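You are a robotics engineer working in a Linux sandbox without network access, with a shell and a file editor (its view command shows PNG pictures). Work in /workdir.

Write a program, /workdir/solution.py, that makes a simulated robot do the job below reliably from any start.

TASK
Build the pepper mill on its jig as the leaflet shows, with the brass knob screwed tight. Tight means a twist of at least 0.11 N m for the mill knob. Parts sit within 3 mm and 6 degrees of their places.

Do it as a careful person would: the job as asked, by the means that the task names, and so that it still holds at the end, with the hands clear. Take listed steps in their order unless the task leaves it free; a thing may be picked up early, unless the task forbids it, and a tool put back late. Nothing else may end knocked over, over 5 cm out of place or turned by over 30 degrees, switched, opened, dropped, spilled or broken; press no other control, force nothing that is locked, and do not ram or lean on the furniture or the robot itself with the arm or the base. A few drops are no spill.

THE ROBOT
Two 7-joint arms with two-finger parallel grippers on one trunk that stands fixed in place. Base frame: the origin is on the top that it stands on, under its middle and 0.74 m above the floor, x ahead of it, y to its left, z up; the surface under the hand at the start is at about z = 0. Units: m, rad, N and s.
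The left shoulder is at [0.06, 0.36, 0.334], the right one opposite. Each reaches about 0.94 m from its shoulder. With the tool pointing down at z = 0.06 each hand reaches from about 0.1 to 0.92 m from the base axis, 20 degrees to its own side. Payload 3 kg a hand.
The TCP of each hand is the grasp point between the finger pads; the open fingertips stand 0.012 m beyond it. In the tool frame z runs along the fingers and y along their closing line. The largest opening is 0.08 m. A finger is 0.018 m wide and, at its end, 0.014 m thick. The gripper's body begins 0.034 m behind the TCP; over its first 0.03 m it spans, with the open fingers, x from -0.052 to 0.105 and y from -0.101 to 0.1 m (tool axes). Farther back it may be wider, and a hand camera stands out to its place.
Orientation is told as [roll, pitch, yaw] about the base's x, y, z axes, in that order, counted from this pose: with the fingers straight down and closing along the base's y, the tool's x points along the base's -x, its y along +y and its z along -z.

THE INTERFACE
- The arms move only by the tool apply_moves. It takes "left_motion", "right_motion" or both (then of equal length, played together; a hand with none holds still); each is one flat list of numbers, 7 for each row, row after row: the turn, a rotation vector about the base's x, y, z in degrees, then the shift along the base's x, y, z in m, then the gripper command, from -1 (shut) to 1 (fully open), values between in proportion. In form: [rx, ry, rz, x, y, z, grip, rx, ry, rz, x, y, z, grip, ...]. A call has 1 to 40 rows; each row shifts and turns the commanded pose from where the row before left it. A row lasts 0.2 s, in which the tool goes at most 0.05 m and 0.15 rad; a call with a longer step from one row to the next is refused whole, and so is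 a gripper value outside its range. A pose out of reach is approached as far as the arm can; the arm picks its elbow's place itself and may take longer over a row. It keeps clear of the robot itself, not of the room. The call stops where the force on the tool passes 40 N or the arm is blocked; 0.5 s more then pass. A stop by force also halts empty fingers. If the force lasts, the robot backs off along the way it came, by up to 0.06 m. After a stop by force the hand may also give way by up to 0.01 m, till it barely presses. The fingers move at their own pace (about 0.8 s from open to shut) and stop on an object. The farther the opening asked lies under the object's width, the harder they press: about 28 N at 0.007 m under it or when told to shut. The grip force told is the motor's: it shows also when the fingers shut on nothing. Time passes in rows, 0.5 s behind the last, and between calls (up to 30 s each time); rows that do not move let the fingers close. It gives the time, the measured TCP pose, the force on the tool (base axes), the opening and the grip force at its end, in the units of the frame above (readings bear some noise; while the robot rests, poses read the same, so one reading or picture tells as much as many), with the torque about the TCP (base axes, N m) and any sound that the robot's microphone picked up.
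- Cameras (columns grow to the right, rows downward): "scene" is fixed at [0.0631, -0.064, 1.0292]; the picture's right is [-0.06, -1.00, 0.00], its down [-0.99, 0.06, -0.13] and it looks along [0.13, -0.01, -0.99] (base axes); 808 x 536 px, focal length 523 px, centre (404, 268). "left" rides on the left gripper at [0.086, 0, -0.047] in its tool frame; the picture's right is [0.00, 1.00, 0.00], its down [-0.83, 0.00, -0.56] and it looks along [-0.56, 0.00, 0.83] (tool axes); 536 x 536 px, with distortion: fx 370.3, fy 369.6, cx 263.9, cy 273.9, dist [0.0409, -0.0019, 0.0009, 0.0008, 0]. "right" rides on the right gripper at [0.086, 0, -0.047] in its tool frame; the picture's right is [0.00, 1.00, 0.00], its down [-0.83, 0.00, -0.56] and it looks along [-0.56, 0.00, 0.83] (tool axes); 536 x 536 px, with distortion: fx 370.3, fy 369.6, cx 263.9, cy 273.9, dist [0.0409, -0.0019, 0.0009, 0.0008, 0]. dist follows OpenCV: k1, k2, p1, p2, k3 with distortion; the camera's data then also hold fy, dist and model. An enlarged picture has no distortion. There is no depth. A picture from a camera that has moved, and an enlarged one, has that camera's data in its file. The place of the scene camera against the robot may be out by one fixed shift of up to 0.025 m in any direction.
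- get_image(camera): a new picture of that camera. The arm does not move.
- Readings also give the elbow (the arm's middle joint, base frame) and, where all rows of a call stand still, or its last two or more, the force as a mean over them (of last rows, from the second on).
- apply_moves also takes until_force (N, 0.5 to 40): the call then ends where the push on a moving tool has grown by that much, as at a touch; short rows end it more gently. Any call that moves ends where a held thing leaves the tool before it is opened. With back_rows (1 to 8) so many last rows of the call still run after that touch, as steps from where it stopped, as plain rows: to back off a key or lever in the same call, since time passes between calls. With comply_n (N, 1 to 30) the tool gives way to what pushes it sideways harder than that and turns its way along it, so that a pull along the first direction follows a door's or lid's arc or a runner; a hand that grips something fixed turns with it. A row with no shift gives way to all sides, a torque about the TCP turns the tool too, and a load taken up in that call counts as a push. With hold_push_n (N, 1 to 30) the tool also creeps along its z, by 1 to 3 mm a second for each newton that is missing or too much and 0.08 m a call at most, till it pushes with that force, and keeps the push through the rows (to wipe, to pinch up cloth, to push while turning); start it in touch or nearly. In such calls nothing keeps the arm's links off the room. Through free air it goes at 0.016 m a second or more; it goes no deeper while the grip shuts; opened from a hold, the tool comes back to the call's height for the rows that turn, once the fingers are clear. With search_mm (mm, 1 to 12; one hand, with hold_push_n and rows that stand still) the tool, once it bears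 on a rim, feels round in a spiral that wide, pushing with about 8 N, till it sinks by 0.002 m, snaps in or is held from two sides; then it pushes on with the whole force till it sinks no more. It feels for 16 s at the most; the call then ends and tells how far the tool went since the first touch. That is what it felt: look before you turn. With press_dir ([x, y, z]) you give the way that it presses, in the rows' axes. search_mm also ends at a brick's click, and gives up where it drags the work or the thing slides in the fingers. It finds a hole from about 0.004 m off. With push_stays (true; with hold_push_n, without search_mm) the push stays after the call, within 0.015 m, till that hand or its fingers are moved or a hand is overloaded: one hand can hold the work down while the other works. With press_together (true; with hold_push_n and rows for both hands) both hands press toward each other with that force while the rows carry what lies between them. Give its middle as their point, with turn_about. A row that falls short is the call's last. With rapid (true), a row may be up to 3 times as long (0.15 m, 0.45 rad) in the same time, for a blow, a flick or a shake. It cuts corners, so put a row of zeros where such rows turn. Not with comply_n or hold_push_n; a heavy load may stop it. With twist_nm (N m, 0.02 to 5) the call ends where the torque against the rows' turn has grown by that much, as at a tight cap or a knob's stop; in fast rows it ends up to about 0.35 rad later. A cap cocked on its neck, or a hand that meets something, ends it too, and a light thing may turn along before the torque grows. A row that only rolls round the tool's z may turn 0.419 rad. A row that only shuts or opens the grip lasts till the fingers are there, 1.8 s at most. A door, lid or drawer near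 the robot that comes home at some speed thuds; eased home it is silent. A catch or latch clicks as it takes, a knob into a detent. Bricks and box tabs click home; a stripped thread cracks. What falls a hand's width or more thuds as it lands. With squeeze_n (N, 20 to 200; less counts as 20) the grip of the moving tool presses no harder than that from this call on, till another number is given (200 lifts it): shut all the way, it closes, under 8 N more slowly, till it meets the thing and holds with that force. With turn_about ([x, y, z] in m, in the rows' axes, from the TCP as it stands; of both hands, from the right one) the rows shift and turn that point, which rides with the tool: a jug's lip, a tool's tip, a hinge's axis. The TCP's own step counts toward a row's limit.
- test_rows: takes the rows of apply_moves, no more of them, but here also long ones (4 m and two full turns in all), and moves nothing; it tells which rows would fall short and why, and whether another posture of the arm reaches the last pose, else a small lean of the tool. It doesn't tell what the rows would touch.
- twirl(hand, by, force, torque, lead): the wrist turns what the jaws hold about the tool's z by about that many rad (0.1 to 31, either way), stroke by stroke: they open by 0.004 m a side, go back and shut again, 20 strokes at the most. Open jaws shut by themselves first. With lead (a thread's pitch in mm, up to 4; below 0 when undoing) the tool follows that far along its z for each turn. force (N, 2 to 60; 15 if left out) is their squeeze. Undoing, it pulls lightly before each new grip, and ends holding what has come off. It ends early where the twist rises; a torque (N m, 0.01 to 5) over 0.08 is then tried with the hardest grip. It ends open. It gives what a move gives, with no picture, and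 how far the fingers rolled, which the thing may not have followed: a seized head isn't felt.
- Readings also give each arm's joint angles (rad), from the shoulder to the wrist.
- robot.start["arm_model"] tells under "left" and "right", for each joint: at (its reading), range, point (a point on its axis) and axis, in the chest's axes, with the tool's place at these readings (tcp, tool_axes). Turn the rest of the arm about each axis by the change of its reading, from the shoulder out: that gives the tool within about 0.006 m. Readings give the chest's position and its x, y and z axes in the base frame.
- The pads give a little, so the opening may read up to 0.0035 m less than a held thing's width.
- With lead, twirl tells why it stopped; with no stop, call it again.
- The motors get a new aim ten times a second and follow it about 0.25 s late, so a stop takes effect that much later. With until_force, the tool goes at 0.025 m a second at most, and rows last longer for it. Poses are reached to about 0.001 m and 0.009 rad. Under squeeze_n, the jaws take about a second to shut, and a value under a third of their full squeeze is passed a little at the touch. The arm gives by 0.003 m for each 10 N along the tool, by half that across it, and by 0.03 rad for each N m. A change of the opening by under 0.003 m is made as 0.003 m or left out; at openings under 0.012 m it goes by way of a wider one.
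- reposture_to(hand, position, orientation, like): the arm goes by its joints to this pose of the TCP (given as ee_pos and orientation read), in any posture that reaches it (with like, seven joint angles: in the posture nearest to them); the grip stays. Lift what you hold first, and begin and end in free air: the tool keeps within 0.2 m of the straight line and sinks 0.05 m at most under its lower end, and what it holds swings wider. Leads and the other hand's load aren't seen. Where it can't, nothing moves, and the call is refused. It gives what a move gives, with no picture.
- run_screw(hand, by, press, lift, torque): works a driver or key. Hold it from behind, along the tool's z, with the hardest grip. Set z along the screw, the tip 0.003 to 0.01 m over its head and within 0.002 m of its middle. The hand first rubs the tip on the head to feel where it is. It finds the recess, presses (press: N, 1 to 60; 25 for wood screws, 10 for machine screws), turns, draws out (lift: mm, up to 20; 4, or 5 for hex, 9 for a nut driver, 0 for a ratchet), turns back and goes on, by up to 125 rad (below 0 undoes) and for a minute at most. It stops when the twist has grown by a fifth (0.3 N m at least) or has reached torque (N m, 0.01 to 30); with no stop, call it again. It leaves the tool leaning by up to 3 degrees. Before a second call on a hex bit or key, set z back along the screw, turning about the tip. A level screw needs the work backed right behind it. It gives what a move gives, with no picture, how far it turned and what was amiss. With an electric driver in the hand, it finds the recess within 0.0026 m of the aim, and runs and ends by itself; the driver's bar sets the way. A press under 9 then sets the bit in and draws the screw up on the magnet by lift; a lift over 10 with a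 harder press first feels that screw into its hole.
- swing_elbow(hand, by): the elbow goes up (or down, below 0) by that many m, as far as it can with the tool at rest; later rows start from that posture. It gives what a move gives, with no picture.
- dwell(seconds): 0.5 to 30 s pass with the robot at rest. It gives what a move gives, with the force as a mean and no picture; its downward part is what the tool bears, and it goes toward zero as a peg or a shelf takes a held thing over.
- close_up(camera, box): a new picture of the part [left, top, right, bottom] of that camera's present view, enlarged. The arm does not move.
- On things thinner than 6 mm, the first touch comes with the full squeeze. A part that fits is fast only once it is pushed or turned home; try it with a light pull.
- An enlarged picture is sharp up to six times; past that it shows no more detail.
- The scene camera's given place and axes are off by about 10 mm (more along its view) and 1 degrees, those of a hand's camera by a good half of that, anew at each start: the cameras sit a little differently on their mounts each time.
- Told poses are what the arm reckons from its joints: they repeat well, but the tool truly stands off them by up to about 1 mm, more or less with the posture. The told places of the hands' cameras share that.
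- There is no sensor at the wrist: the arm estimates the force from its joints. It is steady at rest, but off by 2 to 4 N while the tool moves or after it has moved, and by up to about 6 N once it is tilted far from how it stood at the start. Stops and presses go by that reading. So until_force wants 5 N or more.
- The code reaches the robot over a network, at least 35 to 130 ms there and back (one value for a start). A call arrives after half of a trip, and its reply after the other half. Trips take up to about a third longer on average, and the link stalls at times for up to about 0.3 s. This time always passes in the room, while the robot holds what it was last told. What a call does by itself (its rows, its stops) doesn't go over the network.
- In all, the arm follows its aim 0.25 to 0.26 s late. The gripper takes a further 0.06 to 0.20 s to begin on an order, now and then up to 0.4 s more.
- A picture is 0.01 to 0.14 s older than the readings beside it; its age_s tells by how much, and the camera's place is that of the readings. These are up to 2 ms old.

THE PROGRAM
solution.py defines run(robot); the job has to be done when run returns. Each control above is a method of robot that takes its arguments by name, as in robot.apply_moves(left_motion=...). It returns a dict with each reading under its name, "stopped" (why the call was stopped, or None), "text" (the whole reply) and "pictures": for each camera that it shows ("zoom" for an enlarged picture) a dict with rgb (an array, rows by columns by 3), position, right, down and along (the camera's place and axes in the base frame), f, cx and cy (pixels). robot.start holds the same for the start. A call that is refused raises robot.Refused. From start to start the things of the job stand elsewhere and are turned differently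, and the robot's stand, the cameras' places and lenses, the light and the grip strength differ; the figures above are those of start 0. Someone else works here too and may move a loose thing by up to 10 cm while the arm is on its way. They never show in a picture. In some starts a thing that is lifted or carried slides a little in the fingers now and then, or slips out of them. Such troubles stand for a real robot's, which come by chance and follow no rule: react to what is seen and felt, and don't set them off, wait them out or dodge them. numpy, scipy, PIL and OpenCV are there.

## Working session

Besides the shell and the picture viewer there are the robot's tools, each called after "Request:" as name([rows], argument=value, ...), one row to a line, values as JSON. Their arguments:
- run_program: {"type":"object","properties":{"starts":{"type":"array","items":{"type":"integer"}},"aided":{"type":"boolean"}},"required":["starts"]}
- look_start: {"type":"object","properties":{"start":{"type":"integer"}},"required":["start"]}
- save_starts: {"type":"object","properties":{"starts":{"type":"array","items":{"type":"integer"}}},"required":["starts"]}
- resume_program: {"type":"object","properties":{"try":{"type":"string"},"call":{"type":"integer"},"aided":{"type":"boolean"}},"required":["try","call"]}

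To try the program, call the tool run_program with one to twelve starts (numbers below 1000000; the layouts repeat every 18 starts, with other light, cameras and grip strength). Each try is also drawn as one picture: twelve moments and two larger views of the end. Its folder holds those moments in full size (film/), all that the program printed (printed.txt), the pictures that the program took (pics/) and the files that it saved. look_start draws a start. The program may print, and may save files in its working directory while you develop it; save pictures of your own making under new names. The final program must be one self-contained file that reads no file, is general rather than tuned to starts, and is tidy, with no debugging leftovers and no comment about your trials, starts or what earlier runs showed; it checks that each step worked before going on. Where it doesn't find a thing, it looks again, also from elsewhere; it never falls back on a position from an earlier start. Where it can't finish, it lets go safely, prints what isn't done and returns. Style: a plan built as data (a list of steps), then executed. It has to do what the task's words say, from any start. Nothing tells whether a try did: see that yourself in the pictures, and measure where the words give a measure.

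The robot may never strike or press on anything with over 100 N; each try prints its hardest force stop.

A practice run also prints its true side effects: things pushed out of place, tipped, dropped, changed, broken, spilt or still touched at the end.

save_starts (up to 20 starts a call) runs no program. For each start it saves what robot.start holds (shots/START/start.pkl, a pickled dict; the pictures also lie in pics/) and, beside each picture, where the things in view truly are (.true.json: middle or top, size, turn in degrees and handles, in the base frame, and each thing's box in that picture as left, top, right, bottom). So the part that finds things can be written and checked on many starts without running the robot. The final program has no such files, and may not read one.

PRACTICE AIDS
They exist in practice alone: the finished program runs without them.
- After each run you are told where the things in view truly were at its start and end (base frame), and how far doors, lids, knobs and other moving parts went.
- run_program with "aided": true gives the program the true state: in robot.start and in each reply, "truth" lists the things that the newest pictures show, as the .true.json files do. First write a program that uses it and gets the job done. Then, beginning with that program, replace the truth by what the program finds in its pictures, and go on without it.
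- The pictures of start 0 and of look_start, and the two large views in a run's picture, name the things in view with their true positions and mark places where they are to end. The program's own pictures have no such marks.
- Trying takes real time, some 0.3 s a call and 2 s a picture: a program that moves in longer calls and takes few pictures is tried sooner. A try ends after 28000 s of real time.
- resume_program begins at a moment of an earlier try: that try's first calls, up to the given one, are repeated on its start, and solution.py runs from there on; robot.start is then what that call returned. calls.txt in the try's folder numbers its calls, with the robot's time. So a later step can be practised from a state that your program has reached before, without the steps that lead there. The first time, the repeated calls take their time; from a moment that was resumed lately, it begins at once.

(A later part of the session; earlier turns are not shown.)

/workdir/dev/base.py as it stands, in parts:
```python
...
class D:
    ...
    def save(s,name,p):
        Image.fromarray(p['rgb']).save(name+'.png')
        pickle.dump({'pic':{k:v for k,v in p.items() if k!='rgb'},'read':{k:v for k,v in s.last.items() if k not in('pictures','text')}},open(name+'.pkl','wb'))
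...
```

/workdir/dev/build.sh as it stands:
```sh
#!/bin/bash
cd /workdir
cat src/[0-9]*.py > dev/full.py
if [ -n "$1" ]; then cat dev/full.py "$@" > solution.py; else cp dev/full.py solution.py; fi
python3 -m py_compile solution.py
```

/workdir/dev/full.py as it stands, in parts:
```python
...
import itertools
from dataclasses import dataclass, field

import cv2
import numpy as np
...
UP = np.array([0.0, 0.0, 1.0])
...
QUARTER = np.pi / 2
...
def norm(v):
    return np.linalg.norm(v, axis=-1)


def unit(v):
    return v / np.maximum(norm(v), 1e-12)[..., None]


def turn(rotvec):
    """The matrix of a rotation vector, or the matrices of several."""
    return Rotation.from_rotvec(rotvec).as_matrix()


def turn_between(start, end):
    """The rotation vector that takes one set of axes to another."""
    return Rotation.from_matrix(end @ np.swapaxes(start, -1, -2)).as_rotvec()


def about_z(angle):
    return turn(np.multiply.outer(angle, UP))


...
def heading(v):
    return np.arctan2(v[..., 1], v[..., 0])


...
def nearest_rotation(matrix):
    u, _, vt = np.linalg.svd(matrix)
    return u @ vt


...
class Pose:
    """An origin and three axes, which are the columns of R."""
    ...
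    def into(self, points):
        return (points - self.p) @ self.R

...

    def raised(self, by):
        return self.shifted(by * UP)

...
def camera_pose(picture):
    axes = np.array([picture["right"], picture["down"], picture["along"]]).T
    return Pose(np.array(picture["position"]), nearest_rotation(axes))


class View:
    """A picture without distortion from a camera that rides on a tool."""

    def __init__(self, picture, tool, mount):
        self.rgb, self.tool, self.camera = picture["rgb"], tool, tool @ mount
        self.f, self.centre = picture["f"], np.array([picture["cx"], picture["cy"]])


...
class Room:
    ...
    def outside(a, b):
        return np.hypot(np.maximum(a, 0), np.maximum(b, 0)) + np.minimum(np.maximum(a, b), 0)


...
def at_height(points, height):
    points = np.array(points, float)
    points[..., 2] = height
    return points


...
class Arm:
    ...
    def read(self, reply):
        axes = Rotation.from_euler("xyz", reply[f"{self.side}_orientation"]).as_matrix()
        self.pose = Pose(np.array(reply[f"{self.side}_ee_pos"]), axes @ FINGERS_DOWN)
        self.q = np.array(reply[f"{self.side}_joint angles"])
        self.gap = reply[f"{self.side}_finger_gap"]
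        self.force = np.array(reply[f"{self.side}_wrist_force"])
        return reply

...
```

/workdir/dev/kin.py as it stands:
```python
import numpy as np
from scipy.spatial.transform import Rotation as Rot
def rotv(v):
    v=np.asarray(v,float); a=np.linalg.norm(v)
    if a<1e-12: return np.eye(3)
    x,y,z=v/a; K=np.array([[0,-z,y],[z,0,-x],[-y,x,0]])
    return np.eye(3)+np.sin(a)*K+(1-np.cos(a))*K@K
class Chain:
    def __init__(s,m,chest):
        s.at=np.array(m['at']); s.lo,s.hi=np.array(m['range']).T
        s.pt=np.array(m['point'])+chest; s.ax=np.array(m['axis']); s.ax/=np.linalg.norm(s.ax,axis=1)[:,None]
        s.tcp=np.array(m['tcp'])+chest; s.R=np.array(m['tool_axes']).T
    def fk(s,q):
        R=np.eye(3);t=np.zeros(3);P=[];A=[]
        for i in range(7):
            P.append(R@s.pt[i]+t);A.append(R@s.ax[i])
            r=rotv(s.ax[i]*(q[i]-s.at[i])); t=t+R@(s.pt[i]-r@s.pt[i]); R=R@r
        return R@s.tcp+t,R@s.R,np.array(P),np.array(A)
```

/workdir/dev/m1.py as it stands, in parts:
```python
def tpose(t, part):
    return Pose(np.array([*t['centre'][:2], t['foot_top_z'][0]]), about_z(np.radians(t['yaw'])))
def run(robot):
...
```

View /tmp/m1.png

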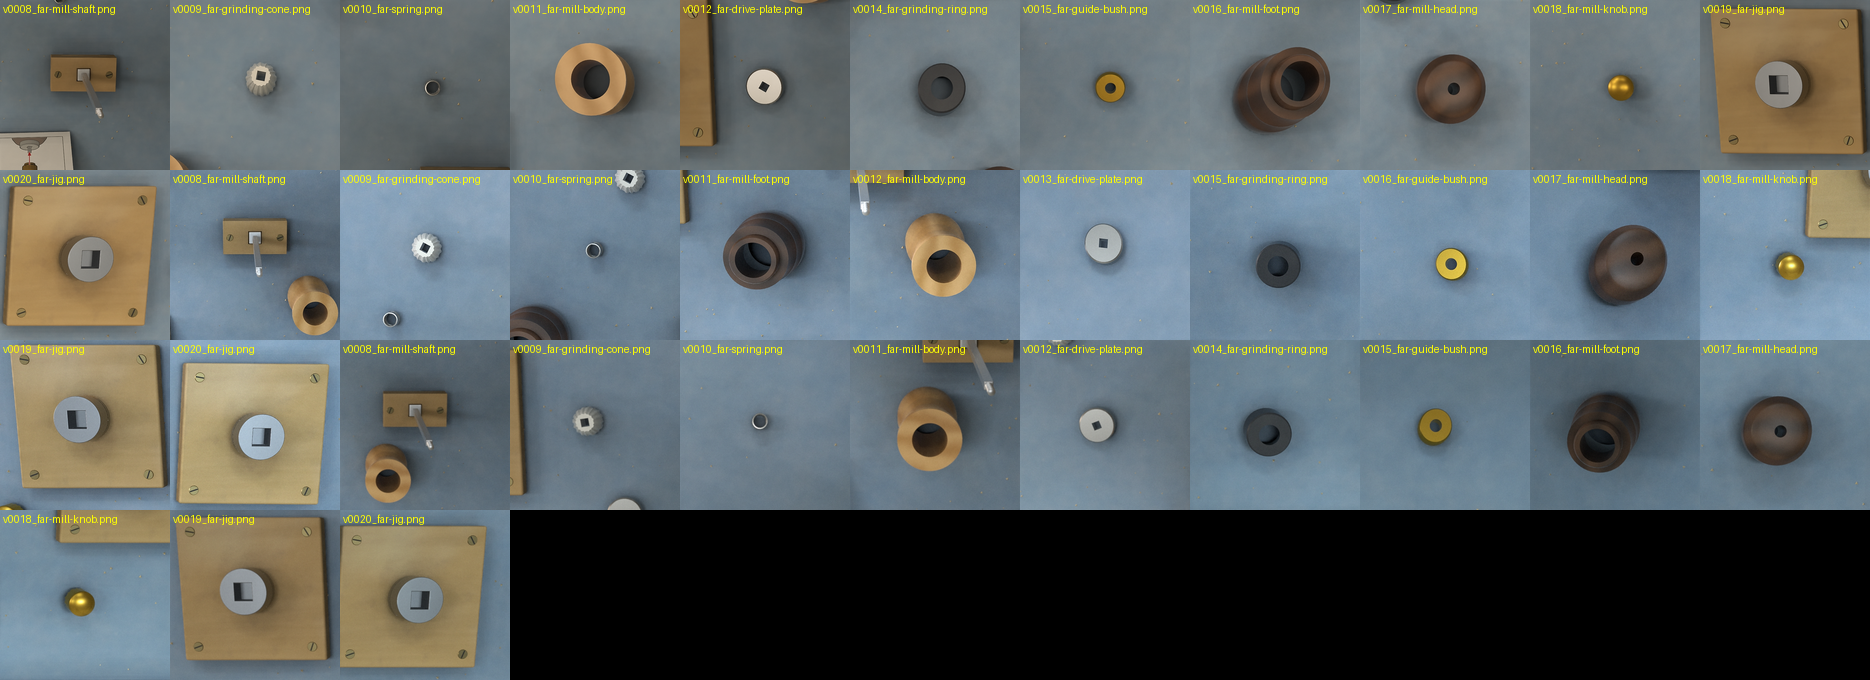

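View /tmp/m.png

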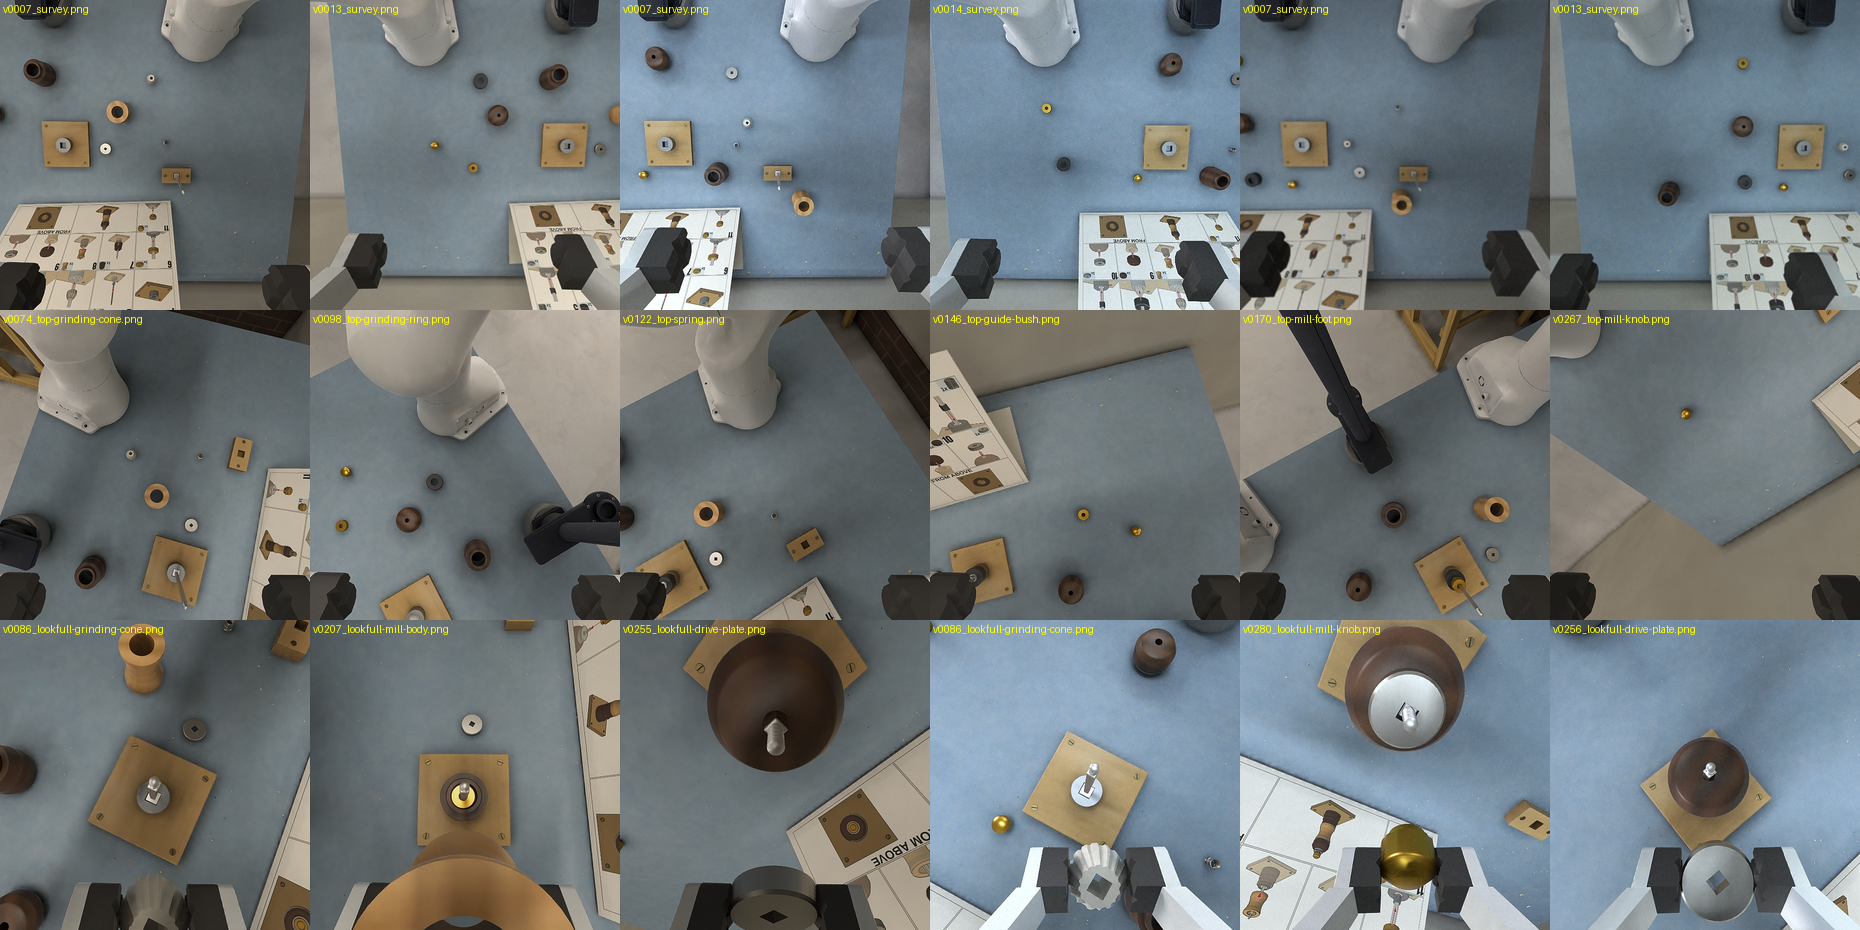

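```bash
cd /workdir; cat > src/20_parts.py <<'E'
# -------------------------------------------------------------- the things

LEAN = np.radians(42)
BOSS_HEIGHT, SHOULDER_HEIGHT, TIP_HEIGHT = 0.03, 0.1615, 0.1765


class Shape:
    """A solid made by sweeping a profile round the z axis, in a circle or a square.

    The outside and the bore are lists of (height, radius) in mm from the bottom
    up. The outside is square up to a height, and may be longer along y there.
    """
    SIDES = 48

    def __init__(self, outside, bore=(), square_to=-1.0, square_bore=False, stretch=1.0):
        self.outside = np.array(outside, float) / 1000
        self.bore = np.array(bore or [(outside[0][0], 0.01), (outside[-1][0], 0.01)], float) / 1000
        self.square_to, self.square_bore, self.stretch = square_to / 1000, square_bore, stretch
        self.height = self.outside[-1, 0]
        angles = np.arange(self.SIDES) * 2 * np.pi / self.SIDES
        circle = np.c_[np.cos(angles), np.sin(angles)]
        square = circle / np.abs(circle).max(1, keepdims=True)
        rings = [(z, r * (square * [1, stretch] if z <= self.square_to else circle)) for z, r in self.outside]
        rings += [(z, r * (square if square_bore else circle)) for z, r in self.bore[::-1]]
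        self.corners = grid = np.array([np.c_[xy, np.full(self.SIDES, z)] for z, xy in rings])
        self.radius = norm(grid[..., :2]).max()
        onward, around = np.roll(grid, -1, 0), np.roll(grid, -1, 1)
        faces = unit(np.cross(around - onward, np.roll(around, -1, 0) - grid))
        self.edges = np.stack([np.vstack([grid, grid]), np.vstack([around, onward])], 2).reshape(-1, 2, 3)
        beside = np.vstack([np.roll(faces, 1, 0), np.roll(faces, 1, 1)])
        self.faces = np.stack([np.vstack([faces, faces]), beside], 2).reshape(-1, 2, 3)
        self.sharp = (self.faces[:, 0] * self.faces[:, 1]).sum(1) < np.cos(np.radians(33))

    def radius_at(self, height):
        return np.interp(height, *self.outside.T)

    def contains(self, points, skin=0.0002):
        x, y, z = np.moveaxis(np.abs(points[..., :2]), -1, 0).tolist() and np.moveaxis(points, -1, 0)
        x, y = np.abs(x), np.abs(y)
        out = np.where(z <= self.square_to, np.maximum(x, y / self.stretch), np.hypot(x, y))
        inner = np.maximum(x, y) if self.square_bore else np.hypot(x, y)
        solid = (z > self.outside[0, 0] + skin) & (z < self.height - skin)
        for level in (z - skin, z + skin):
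            solid &= out < self.radius_at(level) - skin
            solid &= inner > np.interp(level, *self.bore.T, left=-1, right=-1) + skin
        return solid


@dataclass(frozen=True, eq=False)
class Thing:
    name: str
    shape: Shape
    warmth: tuple       # the range of its log(red / blue), less that of the table
    seat: float = 0.0   # how high its bottom is in the finished mill
    grips: tuple = ()   # (lean, height of the TCP over its bottom), the best first
    keyed: bool = False

    @property
    def height(self):
        return self.shape.height

    @property
    def radius(self):
        return self.shape.radius


GREY, WOOD, BRASS = (-0.1, 0.7), (0.4, 1.6), (1.0, 4.0)
JIG = Thing("jig", Shape([(0, 56), (11, 56), (12, 55), (12.01, 19), (29.7, 19), (30, 18.7)],
                         [(16, 0.01), (16, 7.5), (30, 7.5)], square_to=12, square_bore=True), WOOD, keyed=True)
HOLDER = Thing("shaft's holder", Shape([(0, 18), (20, 18)], [(6, 0.01), (6, 7.5), (20, 7.5)],
                                       square_to=20, square_bore=True, stretch=1.95), WOOD, keyed=True)
SHAFT = Thing("mill shaft", Shape([(0, 7), (13.6, 7), (14, 6.6), (14, 3), (145.5, 3), (145.51, 2.5), (159.3, 2.5), (160.5, 1.3)],
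                                  square_to=145.5), GREY, seat=0.016, grips=((0, 0.136),), keyed=True)
CONE = Thing("grinding cone", Shape([(0, 11.7), (8, 11.7), (18, 7.3)], [(0, 3.35), (18, 3.35)], square_bore=True),
             GREY, seat=0.03, grips=((LEAN, 0.015), (0, 0.011)), keyed=True)
RING = Thing("grinding ring", Shape([(0, 19), (16.8, 19), (18, 17.8)], [(0, 13), (18, 8.75)]),
             GREY, seat=0.03, grips=((LEAN, 0.015), (0, 0.012)))
SPRING = Thing("spring", Shape([(0, 6.5), (14, 6.5)], [(0, 4.7), (14, 4.7)]),
               GREY, seat=0.048, grips=((LEAN, 0.015), (0, 0.011)))
BUSH = Thing("guide bush", Shape([(0, 13), (8.5, 13), (9.5, 12)], [(0, 4.75), (9.5, 4.75)]),
             BRASS, seat=0.062, grips=((LEAN, 0.015), (0, 0.011)))
FOOT = Thing("mill foot", Shape([(0, 28), (1, 29), (11, 29), (27, 26.8), (30, 27.2), (39, 25.8), (52, 25.5), (52, 18.7), (59, 18.7), (60, 17.6)],
                                [(0, 20.7), (36, 20.7), (42, 14.5), (60, 14.5)]),
             WOOD, seat=0.012, grips=((LEAN, 0.046),))
BODY = Thing("mill body", Shape([(0, 25.5), (12, 25.5), (22, 22), (30, 20.5), (42, 21.5), (54, 24.5), (60, 24.5)],
                                [(0, 19.3), (9, 19.3), (9, 13.5), (60, 13.5)]),
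             WOOD, seat=0.064, grips=((LEAN, 0.05),))
HEAD = Thing("mill head", Shape([(0, 12.2), (0.8, 13), (7, 13), (7, 22), (11, 25.5), (16, 27.5), (26, 27.5), (32, 25.5), (36.5, 21), (38.5, 15)],
                                [(0, 4.8), (38.5, 4.8)]),
             WOOD, seat=0.117, grips=((LEAN, 0.021), (0, 0.028)))
PLATE = Thing("drive plate", Shape([(0, 15), (7.7, 15), (8.5, 14.2)], [(0, 3.35), (8.5, 3.35)], square_bore=True),
              GREY, seat=0.1555, grips=((0, 0.011), (LEAN, 0.015)), keyed=True)
KNOB = Thing("mill knob", Shape([(0, 8), (4, 8), (5.5, 10.8), (15, 10.8), (17.5, 9), (19.3, 5.5), (20, 0.1)]),
             BRASS, seat=0.164, grips=((0, 0.0135),))
PARTS = (SHAFT, CONE, RING, SPRING, BUSH, FOOT, BODY, HEAD, PLATE, KNOB)


E
python3 - <<'E'
s=open('/workdir/src/20_parts.py').read()
s=s.replace("""        x, y, z = np.moveaxis(np.abs(points[..., :2]), -1, 0).tolist() and np.moveaxis(points, -1, 0)
        x, y = np.abs(x), np.abs(y)
""","""        x, y, z = np.abs(points[..., 0]), np.abs(points[..., 1]), points[..., 2]
""")
open('/workdir/src/20_parts.py','w').write(s)
s=open('/workdir/src/10_head.py').read()
s=s.replace("from dataclasses import dataclass, field\n","from dataclasses import dataclass, field\nfrom functools import cached_property\n")
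s=s.replace('''    def raised(self, by):''','''    def changed(self, by, pivot):
        """Shifted by by[:3] and turned by by[3:] about a point."""
        rotation = turn(by[3:])
        return Pose(pivot + by[:3] + rotation @ (self.p - pivot), rotation @ self.R)

    def raised(self, by):''')
open('/workdir/src/10_head.py','w').write(s)
E
cat > src/30_view.py <<'E'
# ---------------------------------------------------------------- pictures

def camera_pose(picture):
    axes = np.array([picture["right"], picture["down"], picture["along"]]).T
    return Pose(np.array(picture["position"]), nearest_rotation(axes))


def sample(image, pixels):
    pixels = np.ascontiguousarray(pixels, np.float32)
    return cv2.remap(image, pixels, None, cv2.INTER_LINEAR, borderMode=cv2.BORDER_CONSTANT)


class View:
    """A picture without distortion from a camera that rides on a tool."""
    DIRECTIONS = 12

    def __init__(self, picture, tool, mount):
        self.rgb, self.tool, self.camera = picture["rgb"], tool, tool @ mount
        self.f, self.centre = picture["f"], np.array([picture["cx"], picture["cy"]])
        self.size = np.array(self.rgb.shape[1::-1])

    def project(self, points, camera=None):
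        local = (camera or self.camera).into(points)
        return self.centre + self.f * local[..., :2] / np.maximum(local[..., 2:], 0.005)

    def on_level(self, pixels, height):
        rays = np.concatenate([(pixels - self.centre) / self.f, np.ones_like(pixels[..., :1])], -1)
        rays = rays @ self.camera.R.T
        return self.camera.p + rays * (height - self.camera.p[2]) / np.minimum(rays[..., 2:], -0.05)

    def shows(self, pixels):
        return ((pixels > 2) & (pixels < self.size - 3)).all(-1)

    def scale(self, point):
        """Pixels to the metre at a point."""
        return self.f / max(self.camera.into(point)[2], 0.005)

    def cover(self, points):
        """The mask of the hull of some points."""
        mask = np.zeros(self.rgb.shape[:2], np.uint8)
        pixels = np.clip(self.project(points.reshape(-1, 3)), -9999, 9999)
        return cv2.fillConvexPoly(mask, cv2.convexHull(pixels.round().astype(np.int32)), 1) > 0

    @cached_property
    def slopes(self):
        """The gradients of the three colours along x and y, in units of the grain."""
        smooth = cv2.GaussianBlur(np.sqrt(self.rgb.astype(np.float32) + 4), (0, 0), 1.3)
        along = [cv2.Sobel(smooth, cv2.CV_32F, dx, 1 - dx) for dx in (1, 0)]
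        grain = max(np.median(np.hypot(norm(along[0]), norm(along[1]))), 0.1)
        return [slope / grain for slope in along]

    @staticmethod
    def edginess(slope_x, slope_y, normal):
        """How steep a picture is along a normal, and how clear an edge that is, from 0 to 1."""
        square = ((slope_x * normal[..., :1] + slope_y * normal[..., 1:]) ** 2).sum(-1)
        whole = (slope_x ** 2 + slope_y ** 2).sum(-1) + 1e-6
        return np.sqrt(square), square / (square + 12) * (square / whole) ** 3

    @cached_property
    def edge_maps(self):
        angles = np.arange(self.DIRECTIONS) * np.pi / self.DIRECTIONS
        normals = np.c_[np.cos(angles), np.sin(angles)].astype(np.float32)
        return np.dstack([self.edginess(*self.slopes, normal)[1] for normal in normals])

    def outline(self, shape, pose, hiders=(), count=240):
        """Points of a shape that should lie on edges of the picture, and the edges' normals."""
        eye = pose.into(self.camera.p)
        facing = np.einsum("nfa,na->nf", shape.faces, eye - shape.edges.mean(1)) > 0
        edges = shape.edges[(facing[:, 0] != facing[:, 1]) | (shape.sharp & facing.any(1))]
        ends = self.project(pose.out(edges))
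        run = ends[:, 1] - ends[:, 0]
        length = np.cumsum(norm(run) + 1e-9)
        along = (np.arange(count) + 0.5) / count * length[-1]
        index = np.searchsorted(length, along)
        left = (length[index] - along) / (norm(run[index]) + 1e-9)
        points = edges[index, 1] + left[:, None] * (edges[index, 0] - edges[index, 1])
        placed = pose.out(points)
        steps = np.r_[0.0006, 0.0012, np.arange(0.002, 0.07, 0.0015), np.arange(0.07, 0.17, 0.004)]
        rays = placed[:, None] + unit(self.camera.p - placed)[:, None] * steps[:, None]
        seen = self.shows(self.project(placed)) & (placed[:, 2] > -0.002)
        for hider, place in [(shape, pose), *hiders]:
            seen &= ~hider.contains(place.into(rays)).any(1)
        return points[seen], unit(run[index][seen] @ [[0, -1], [1, 0]])

    def edges_near(self, pixels, normals, reach):
        """The clearest edge near each pixel along its normal, and how clear it is."""
        offsets = np.arange(-reach - 1, reach + 1.01, 0.5)
        line = pixels[:, None] + offsets[:, None] * normals[:, None]
        steep, clear = self.edginess(*(sample(s, line) for s in self.slopes), normals[:, None])
        before, here, after = steep[:, :-2], steep[:, 1:-1], steep[:, 2:]
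        merit = ((here >= before) & (here > after)) * clear[:, 1:-1]
        best = (merit * here ** 0.25 * np.exp(-0.5 * (offsets[1:-1] / reach) ** 2)).argmax(1)
        at = np.arange(len(pixels)), best
        bend = np.minimum(before[at] - 2 * here[at] + after[at], -1e-6)
        offset = offsets[1:-1][best] + 0.25 * np.clip((before[at] - after[at]) / bend, -2, 2)
        return pixels + offset[:, None] * normals, merit[at]


# ------------------------------------------------------- fitting the shapes

def freedom(shift=(0, 0, 0), rotation=(0, 0, 0), axes=np.eye(3)):
    """The ways in which a pose may be off, one in each row, at their full length."""
    rows = np.diag(np.r_[shift, rotation]) @ np.kron(np.eye(2), axes.T)
    return rows[norm(rows) > 0]


@dataclass
class Match:
    """Points of a shape, and the edges in a view that belong to them."""
    view: View
    points: np.ndarray
    normals: np.ndarray
    pixels: np.ndarray
    weights: np.ndarray

    @classmethod
    def of(cls, view, shape, pose, hiders, reach):
        points, normals = view.outline(shape, pose, hiders)
        if len(points) < 12:
            return cls(view, points, normals, np.zeros_like(normals), np.zeros(len(points)))
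        return cls(view, points, normals, *view.edges_near(view.project(pose.out(points)), normals, reach))

    def misses(self, pose, camera=None):
        return ((self.view.project(pose.out(self.points), camera) - self.pixels) * self.normals).sum(1)


def search(view, shape, pose, free, hiders=(), keep=4):
    """The poses within the freedom whose outlines lie best on edges, from a grid."""
    points, normals = view.outline(shape, pose, hiders, count=160)
    if len(points) < 12:
        return []
    placed = pose.out(points)
    pivot, pixels = placed.mean(0), view.project(placed)
    travel = np.array([np.percentile(norm(view.project(pose.changed(0.01 * way, pivot).out(points)) - pixels), 80)
                       for way in free]) * 100
    spacing = 3.0
    while np.prod(2 * np.ceil(travel / spacing) + 1) > 7000:
        spacing *= 1.15
    shares = [np.linspace(-1, 1, 2 * int(n) + 1) for n in np.ceil(travel / spacing)]
    shares = np.stack(np.meshgrid(*shares), -1).reshape(-1, len(free))
    changes = shares @ free
    rotations = turn(changes[:, 3:])
    moved = view.project((placed - pivot) @ np.swapaxes(rotations, 1, 2) + (pivot + changes[:, :3])[:, None])
    runs = np.cross(np.c_[normals, np.zeros(len(normals))] @ view.camera.R.T, placed - view.camera.p)
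    direction = np.round(heading(normals) / np.pi * view.DIRECTIONS).astype(int) % view.DIRECTIONS
    width = 2 * int(spacing / 2) + 1
    maps = cv2.dilate(view.edge_maps, np.ones((width, width), np.uint8))
    x, y = np.moveaxis(np.clip(moved.round().astype(int), 0, view.size - 1), -1, 0)
    merit = (maps[y, x, direction] * view.shows(moved)).mean(1) - 0.02 * norm(shares)
    found = []
    for _ in range(keep):
        best = merit.argmax()
        found.append((pose.changed(changes[best], pivot), spacing))
        merit[norm(moved - moved[best]).mean(1) < 2 * spacing] = -1
    return found


def refine(views, shape, pose, free, hiders, reach):
    """Draws a pose onto the edges; gives it and the share of its outline that edges bear out."""
    start, pivot = pose, pose.out(shape.outside[[0, -1], :1].mean() * UP)
    snug = [max(1.5, 0.00035 * view.scale(pivot)) for view in views]
    shares = np.zeros(len(free))
    for looseness in (1.0, 0.5, 0.0, 0.0):
        reaches = [max(least, looseness * reach) for least in snug]
        matches = [Match.of(view, shape, pose, hiders, r) for view, r in zip(views, reaches)]

        def misses(trial):
            moved = start.changed(trial @ free, pivot)
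            return np.concatenate([m.misses(moved) * m.weights * 3 / r for m, r in zip(matches, reaches)] + [trial])

        shares = least_squares(misses, shares, loss="cauchy", diff_step=None, max_nfev=12).x
        pose = start.changed(shares @ free, pivot)
    borne = np.concatenate([m.weights * np.exp(-(m.misses(pose) / r) ** 2) for m, r in zip(matches, snug)])
    return pose, borne.sum() / max(len(borne), 30)


def locate(views, shape, guesses, free, hiders=()):
    """The best fit of a shape within the freedom around some guesses, and its support."""
    fits = [refine(views, shape, pose, free, hiders, 1.5 * spacing) for guess in guesses
            for pose, spacing in search(views[0], shape, guess, free, hiders)]
    return max(fits, key=lambda fit: fit[1], default=(guesses[0], 0.0))


E
sed -i '/^    runs = np.cross/d' src/30_view.py
cat > dev/data.py <<'E'
import glob,pickle,os,sys,time
sys.path.insert(0,'/workdir/dev')
from full import *
from PIL import Image
np.set_printoptions(precision=3,suppress=True,linewidth=200)
def files(run,pat): return sorted(f[:-4] for f in glob.glob(f'/workdir/runs/{run}/v*_{pat}.pkl'))
def load(f,mounts=None):
    d=pickle.load(open(f+'.pkl','rb')); pic=dict(rgb=np.array(Image.open(f+'.png')),f=d['f'],cx=d['cx'],cy=d['cy'])
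    v=View(pic,Pose(*d['tool']),mounts[d['side']] if mounts else Pose(*d['mount'])); v.d=d; v.name=os.path.basename(f); return v
def draw(v,shape,pose,hiders=(),label='',im=None):
    im=v.rgb.copy() if im is None else im
    snug=max(1.5,.00035*v.scale(pose.p)); m=Match.of(v,shape,pose,hiders,snug)
    for p,w,e in zip(v.project(pose.out(m.points)),m.weights,m.misses(pose)):
        cv2.circle(im,tuple(int(x*16) for x in p),22,(0,255,0) if w*np.exp(-(e/snug)**2)>.3 else (255,0,0),-1,cv2.LINE_AA,4)
    cv2.putText(im,v.name[:24]+' '+label,(4,20),0,.6,(255,255,0),1,cv2.LINE_AA); return im
def show(ims,cols,size=380,out='/tmp/m.png'):
    ims=[cv2.resize(i,(size,size),interpolation=cv2.INTER_AREA) for i in ims]; ims+=[ims[0]*0]*(-len(ims)%cols)
    Image.fromarray(np.vstack([np.hstack(ims[i:i+cols]) for i in range(0,len(ims),cols)])).save(out)
def tpose(t): return Pose(np.array([*t['centre'][:2],t['foot_top_z'][0]]),about_z(np.radians(t['yaw'])))
BY={p.name.replace(' ','-'):p for p in PARTS}
E
cat > dev/t_cal.py <<'E'
from data import *
def bundle(matches,jig,mount,told):
    def unpack(x): return told@Pose(x[:3],turn(x[3:6])), Pose(jig.p+x[6:9],about_z(x[9])@jig.R)
    def misses(x):
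        m,j=unpack(x)
        out=[k.misses(j,k.view.tool@m)*k.weights/k.view.scale(j.p)/.0003/np.sqrt(len(k.weights))*2 for k in matches]
        return np.concatenate(out+[x[:3]/.01,x[3:6]/.015,[j.p[2]/.001]])
    return unpack(least_squares(misses,np.zeros(10),loss='soft_l1',x_scale='jac').x)
def calib(run,ims=None):
    out={}
    for side in('left','right'):
        vs=[v for v in map(load,files(run,'far-jig')+files(run,'cal')) if v.d['side']==side]
        told=Pose(*vs[0].d['told']); jig=Pose(at_height(vs[0].d['point'],0)); ms=[]
        for v in vs:
            t0=time.time(); p,s=locate([v],JIG.shape,[jig],freedom((.02,.02,.015),(0,0,.05))); ms.append(Match.of(v,JIG.shape,p,(),3))
            if ims is not None: print(v.name,p.p*1000,round(s,2),round(time.time()-t0,1))
        for it in range(3):
            mount,jig=bundle(ms,jig,told,told)
            for v in vs: v.camera=v.tool@mount
            fits=[refine([v],JIG.shape,jig,freedom((.003,.003,.003),(0,0,.05)),(),6) for v in vs]
            ms=[Match.of(v,JIG.shape,p,(),3) for v,(p,s) in zip(vs,fits)]
        print(run,side,'mount',(mount.p-told.p)*1000,np.degrees(turn_between(told.R,mount.R)),'jig',jig.p*1000,np.degrees(jig.yaw).round(2),'max res',np.abs([(p.p-jig.p)*1000 for p,s in fits[1:]]).max(0),'sup',np.array([s for p,s in fits]))
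        if ims is not None: ims+=[draw(v,JIG.shape,p) for v,(p,s) in zip(vs,fits)]
        out[side]=mount; out['jig '+side]=jig
    pickle.dump({k:(v.p,v.R) for k,v in out.items()},open(f'/workdir/runs/{run}/cal.pk','wb'))
if __name__=='__main__':
    ims=[]; calib(sys.argv[1],ims); show(ims[:8],4,480)
    for r in sys.argv[2:]: calib(r)
E
cat >> dev/data.py <<'E'
def mounts(run): return {k:Pose(*v) for k,v in pickle.load(open(f'/workdir/runs/{run}/cal.pk','rb')).items()}
E
dev/build.sh; cd dev; export OMP_NUM_THREADS=1; python3 t_cal.py 010_start1 010_start3 010_start11
```

```text
v0019_far-jig [335.381  36.91   53.217] 0.4 0.4
v0025_cal [333.057  25.488  17.925] 0.66 0.3
v0027_cal [341.762  28.705  17.161] 0.79 0.3
v0029_cal [343.743  16.152  17.099] 0.8 0.3
v0031_cal [345.623  21.816  16.406] 0.8 0.3
v0033_cal [333.604  15.196  17.563] 0.76 0.3
010_start1 left mount [-8.271 -0.016 17.496] [ 0.431  0.01  -0.241] jig [340.506  20.498  -0.56 ] 0.24 max res [0.694 0.449 1.203] sup [0.245 0.671 0.787 0.811 0.829 0.783]
v0020_far-jig [340.055   6.296  33.81 ] 0.43 0.3
v0038_cal [342.499  25.818  -3.353] 0.62 0.3
v0040_cal [345.693  19.374  -3.61 ] 0.64 0.3
v0042_cal [341.35   23.029  -7.943] 0.83 0.3
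v0044_cal [337.365  22.708  -7.752] 0.77 0.3
v0046_cal [335.764  25.443  -4.007] 0.65 0.3
010_start1 right mount [ 5.8   -2.64  -4.817] [ 0.226  0.054 -0.034] jig [339.564  20.167  -0.064] 0.1 max res [0.749 0.609 1.179] sup [0.281 0.618 0.653 0.784 0.758 0.668]
010_start3 left mount [-9.603 -6.506  2.49 ] [-0.374  0.322 -0.407] jig [340.128 -29.983  -0.293] 0.21 max res [0.452 0.447 0.996] sup [0.289 0.533 0.55  0.798 0.79  0.608]
010_start3 right mount [ 1.666 -2.303 -0.281] [ 0.506  0.664 -0.473] jig [340.798 -30.104   0.011] 0.1 max res [0.514 0.371 1.146] sup [0.221 0.651 0.664 0.789 0.783 0.707]
010_start11 left mount [-8.763  2.876  3.803] [-0.131  0.373 -0.088] jig [340.339  19.377  -0.008] -0.07 max res [0.93  0.502 1.707] sup [0.281 0.552 0.51  0.786 0.777 0.567]
010_start11 right mount [0.774 5.726 7.439] [-0.082  0.154  0.055] jig [339.411  20.24   -0.098] -0.13 max res [0.394 0.696 1.725] sup [0.165 0.627 0.685 0.809 0.775 0.738]
```

View /tmp/m.png

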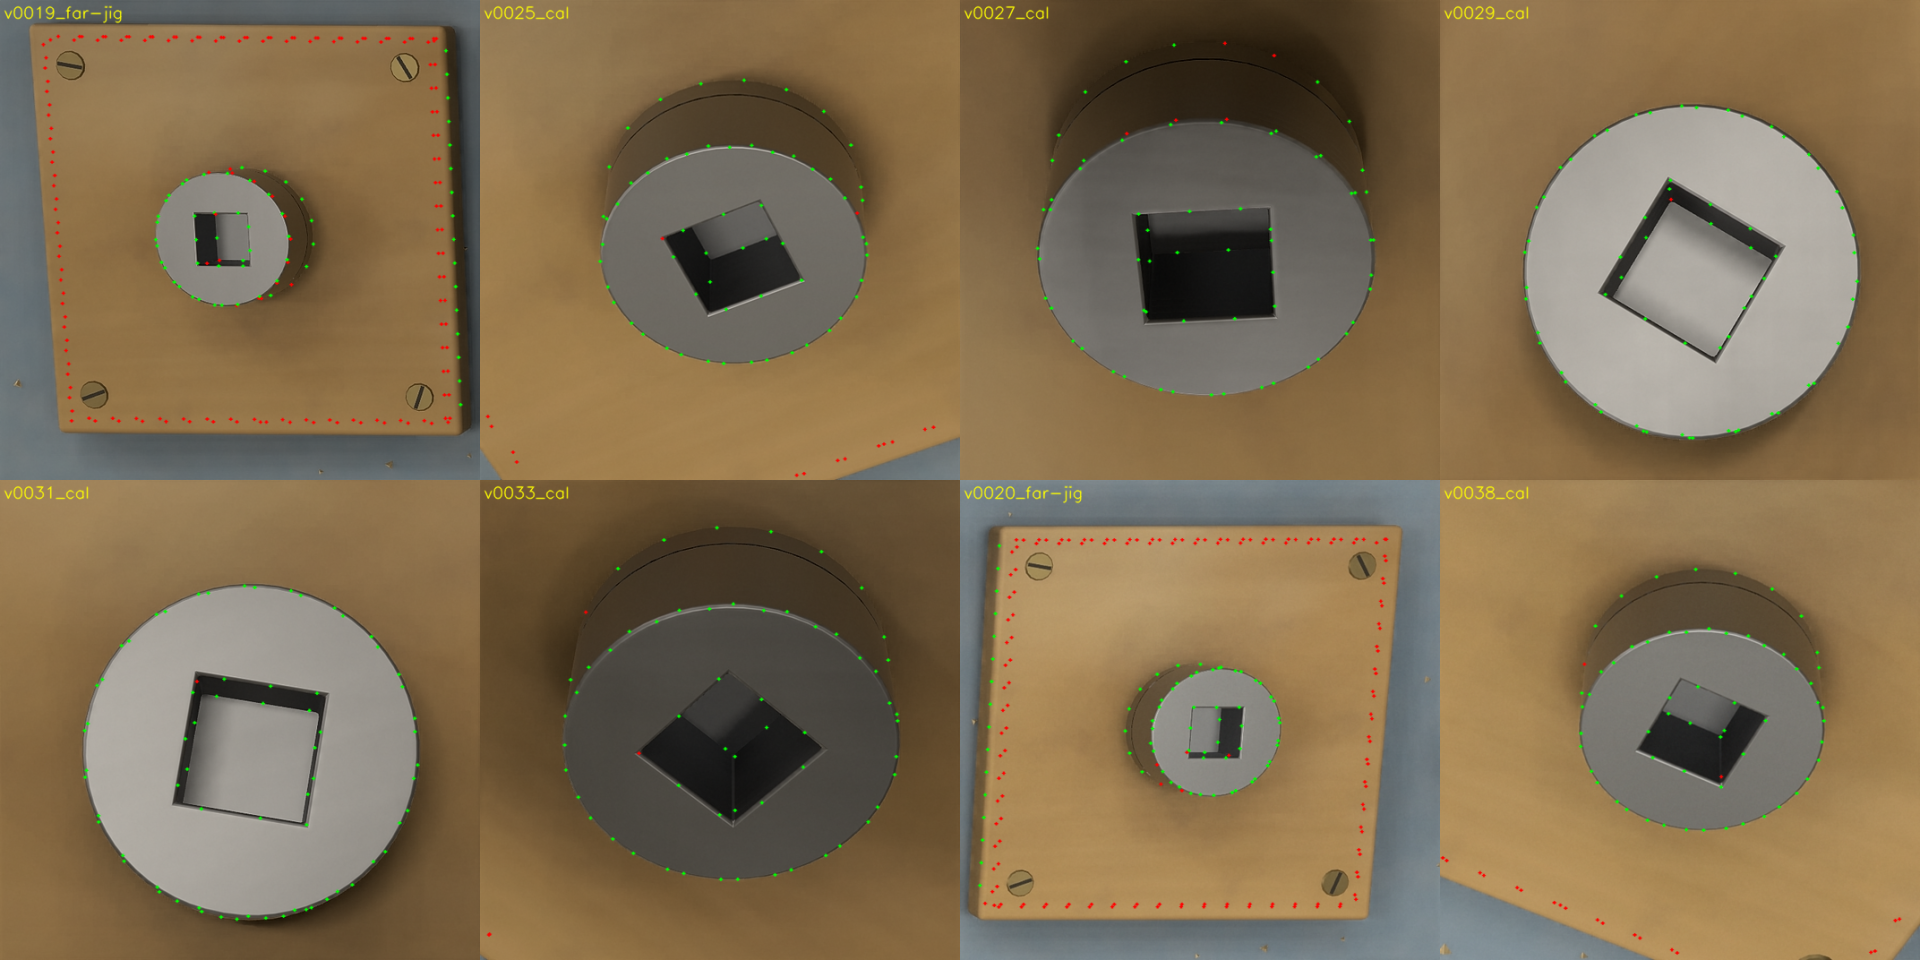

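```bash
cd /workdir; python3 - <<'E'
s=open('src/20_parts.py').read()
s=s.replace("[(0, 56), (11, 56), (12, 55), (12.01, 19), (29.7, 19), (30, 18.7)]","[(0, 60), (12, 60), (12.01, 18.9), (30, 18.9)]")
open('src/20_parts.py','w').write(s)
s=open('src/30_view.py').read()
s=s.replace("""        length = np.cumsum(norm(run) + 1e-9)
""","""        length = np.cumsum(norm(run) * self.shows(ends).any(1) + 1e-9)
""")
s=s.replace("count=240","count=320").replace("count=160","count=200")
open('src/30_view.py','w').write(s)
E
dev/build.sh; cd dev; export OMP_NUM_THREADS=1; sed -i 's/freedom((.02,.02,.015)/freedom((.025,.025,.022)/' t_cal.py; python3 t_cal.py 010_start1 010_start3 010_start11 | grep mount
cat > t_dims.py <<'E'
from data import *
import vis0
def side_views(p):
    n=p.name.split()[-1]; out=[]
    for f in glob.glob(f'/workdir/runs/004_*/{n}_side_z.pkl')+glob.glob(f'/workdir/runs/004_*/{n}_under_z.pkl'):
        pic,rd=vis0.load(f[:-4]); v=View(pic,camera_pose(pic),Pose(np.zeros(3))); v.name=os.path.basename(f)
        h=[h for h in('left','right') if rd[h+'_finger_gap']<.07 and abs(rd[h+'_finger_gap']-2*p.radius)<.013]
        h=h[0] if len(h)==1 else min(('left','right'),key=lambda h:-norm(np.array(rd[h+'_ee_pos'])-v.camera.p)*0+norm(v.project(np.array(rd[h+'_ee_pos']))-268))
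        R=Rotation.from_euler('xyz',rd[h+'_orientation']).as_matrix(); g={'foot':.049,'body':.05,'head':.022}.get(n,.011)
        guess=Pose(np.array(rd[h+'_ee_pos'])-R[:,2]*g,R)
        free=freedom((.014,.014,.014),(0,0,0),v.camera.R)
        gs=[guess@Pose(np.zeros(3),about_z(a)) for a in (np.arange(8)*QUARTER/8 if p.keyed else [0])]
        pose,s=locate([v],p.shape,gs,free)
        free=freedom((.004,.004,.004),(.1,.1,.1 if p.keyed else 0),pose.R)
        for r in(10,5): pose,s=refine([v],p.shape,pose,free,(),r)
        out.append((v,pose,free,(),s))
    return out
def own_views(p,runs):
    out=[]; n=p.name.replace(' ','-')
    for run in runs:
        M=mounts(run)
        for f in files(run,'hover-'+n)+files(run,'far-'+n):
            v=load(f,M); t=v.d['truth'].get(p.name)
            if not t: continue
            free=freedom((.003,.003,.0005),(0,0,.1 if p.keyed else 0)); pose,s=locate([v],p.shape,[tpose(t)],free); out.append((v,pose,free,(),s))
    return out
if __name__=='__main__':
    ims=[]
    for n in sys.argv[1:]:
        p=BY[n]; V=side_views(p)+[x for x in own_views(p,['010_start1','010_start3','010_start11']) if 'hover' in x[0].name][:2]
        ims+=[draw(v,p.shape,pose,h,f'{s:.2f}') for v,pose,fr,h,s in V]
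    show(ims,4,470)
E
python3 t_dims.py mill-foot mill-body mill-head mill-knob
```

```text
010_start1 left mount [-7.662 -0.168 16.79 ] [ 0.363 -0.039 -0.197] jig [340.472  20.404  -0.667] 0.09 max res [0.803 0.607 1.484] sup [0.809 0.816 0.753 0.891 0.884 0.828]
010_start1 right mount [ 6.348 -2.698 -5.433] [ 0.263  0.009 -0.073] jig [339.598  20.098  -0.307] 0.09 max res [0.868 0.926 1.768] sup [0.806 0.724 0.764 0.838 0.831 0.762]
010_start3 left mount [-9.11  -6.573  1.752] [-0.39   0.302 -0.399] jig [340.133 -30.028  -0.538] 0.22 max res [0.557 0.652 1.232] sup [0.751 0.728 0.655 0.818 0.801 0.703]
010_start3 right mount [ 2.121 -2.217 -0.837] [ 0.574  0.634 -0.481] jig [340.836 -30.228  -0.289] 0.05 max res [0.714 0.494 1.389] sup [0.795 0.741 0.756 0.831 0.817 0.698]
010_start11 left mount [-8.26   2.792  3.19 ] [-0.196  0.326 -0.033] jig [340.355  19.311  -0.181] -0.14 max res [0.513 0.543 0.963] sup [0.733 0.711 0.674 0.849 0.798 0.683]
010_start11 right mount [1.279 4.565 6.502] [-0.395  0.189 -0.084] jig [339.4    20.24   -0.399] -0.23 max res [0.892 0.968 1.725] sup [0.819 0.765 0.75  0.879 0.873 0.715]
```

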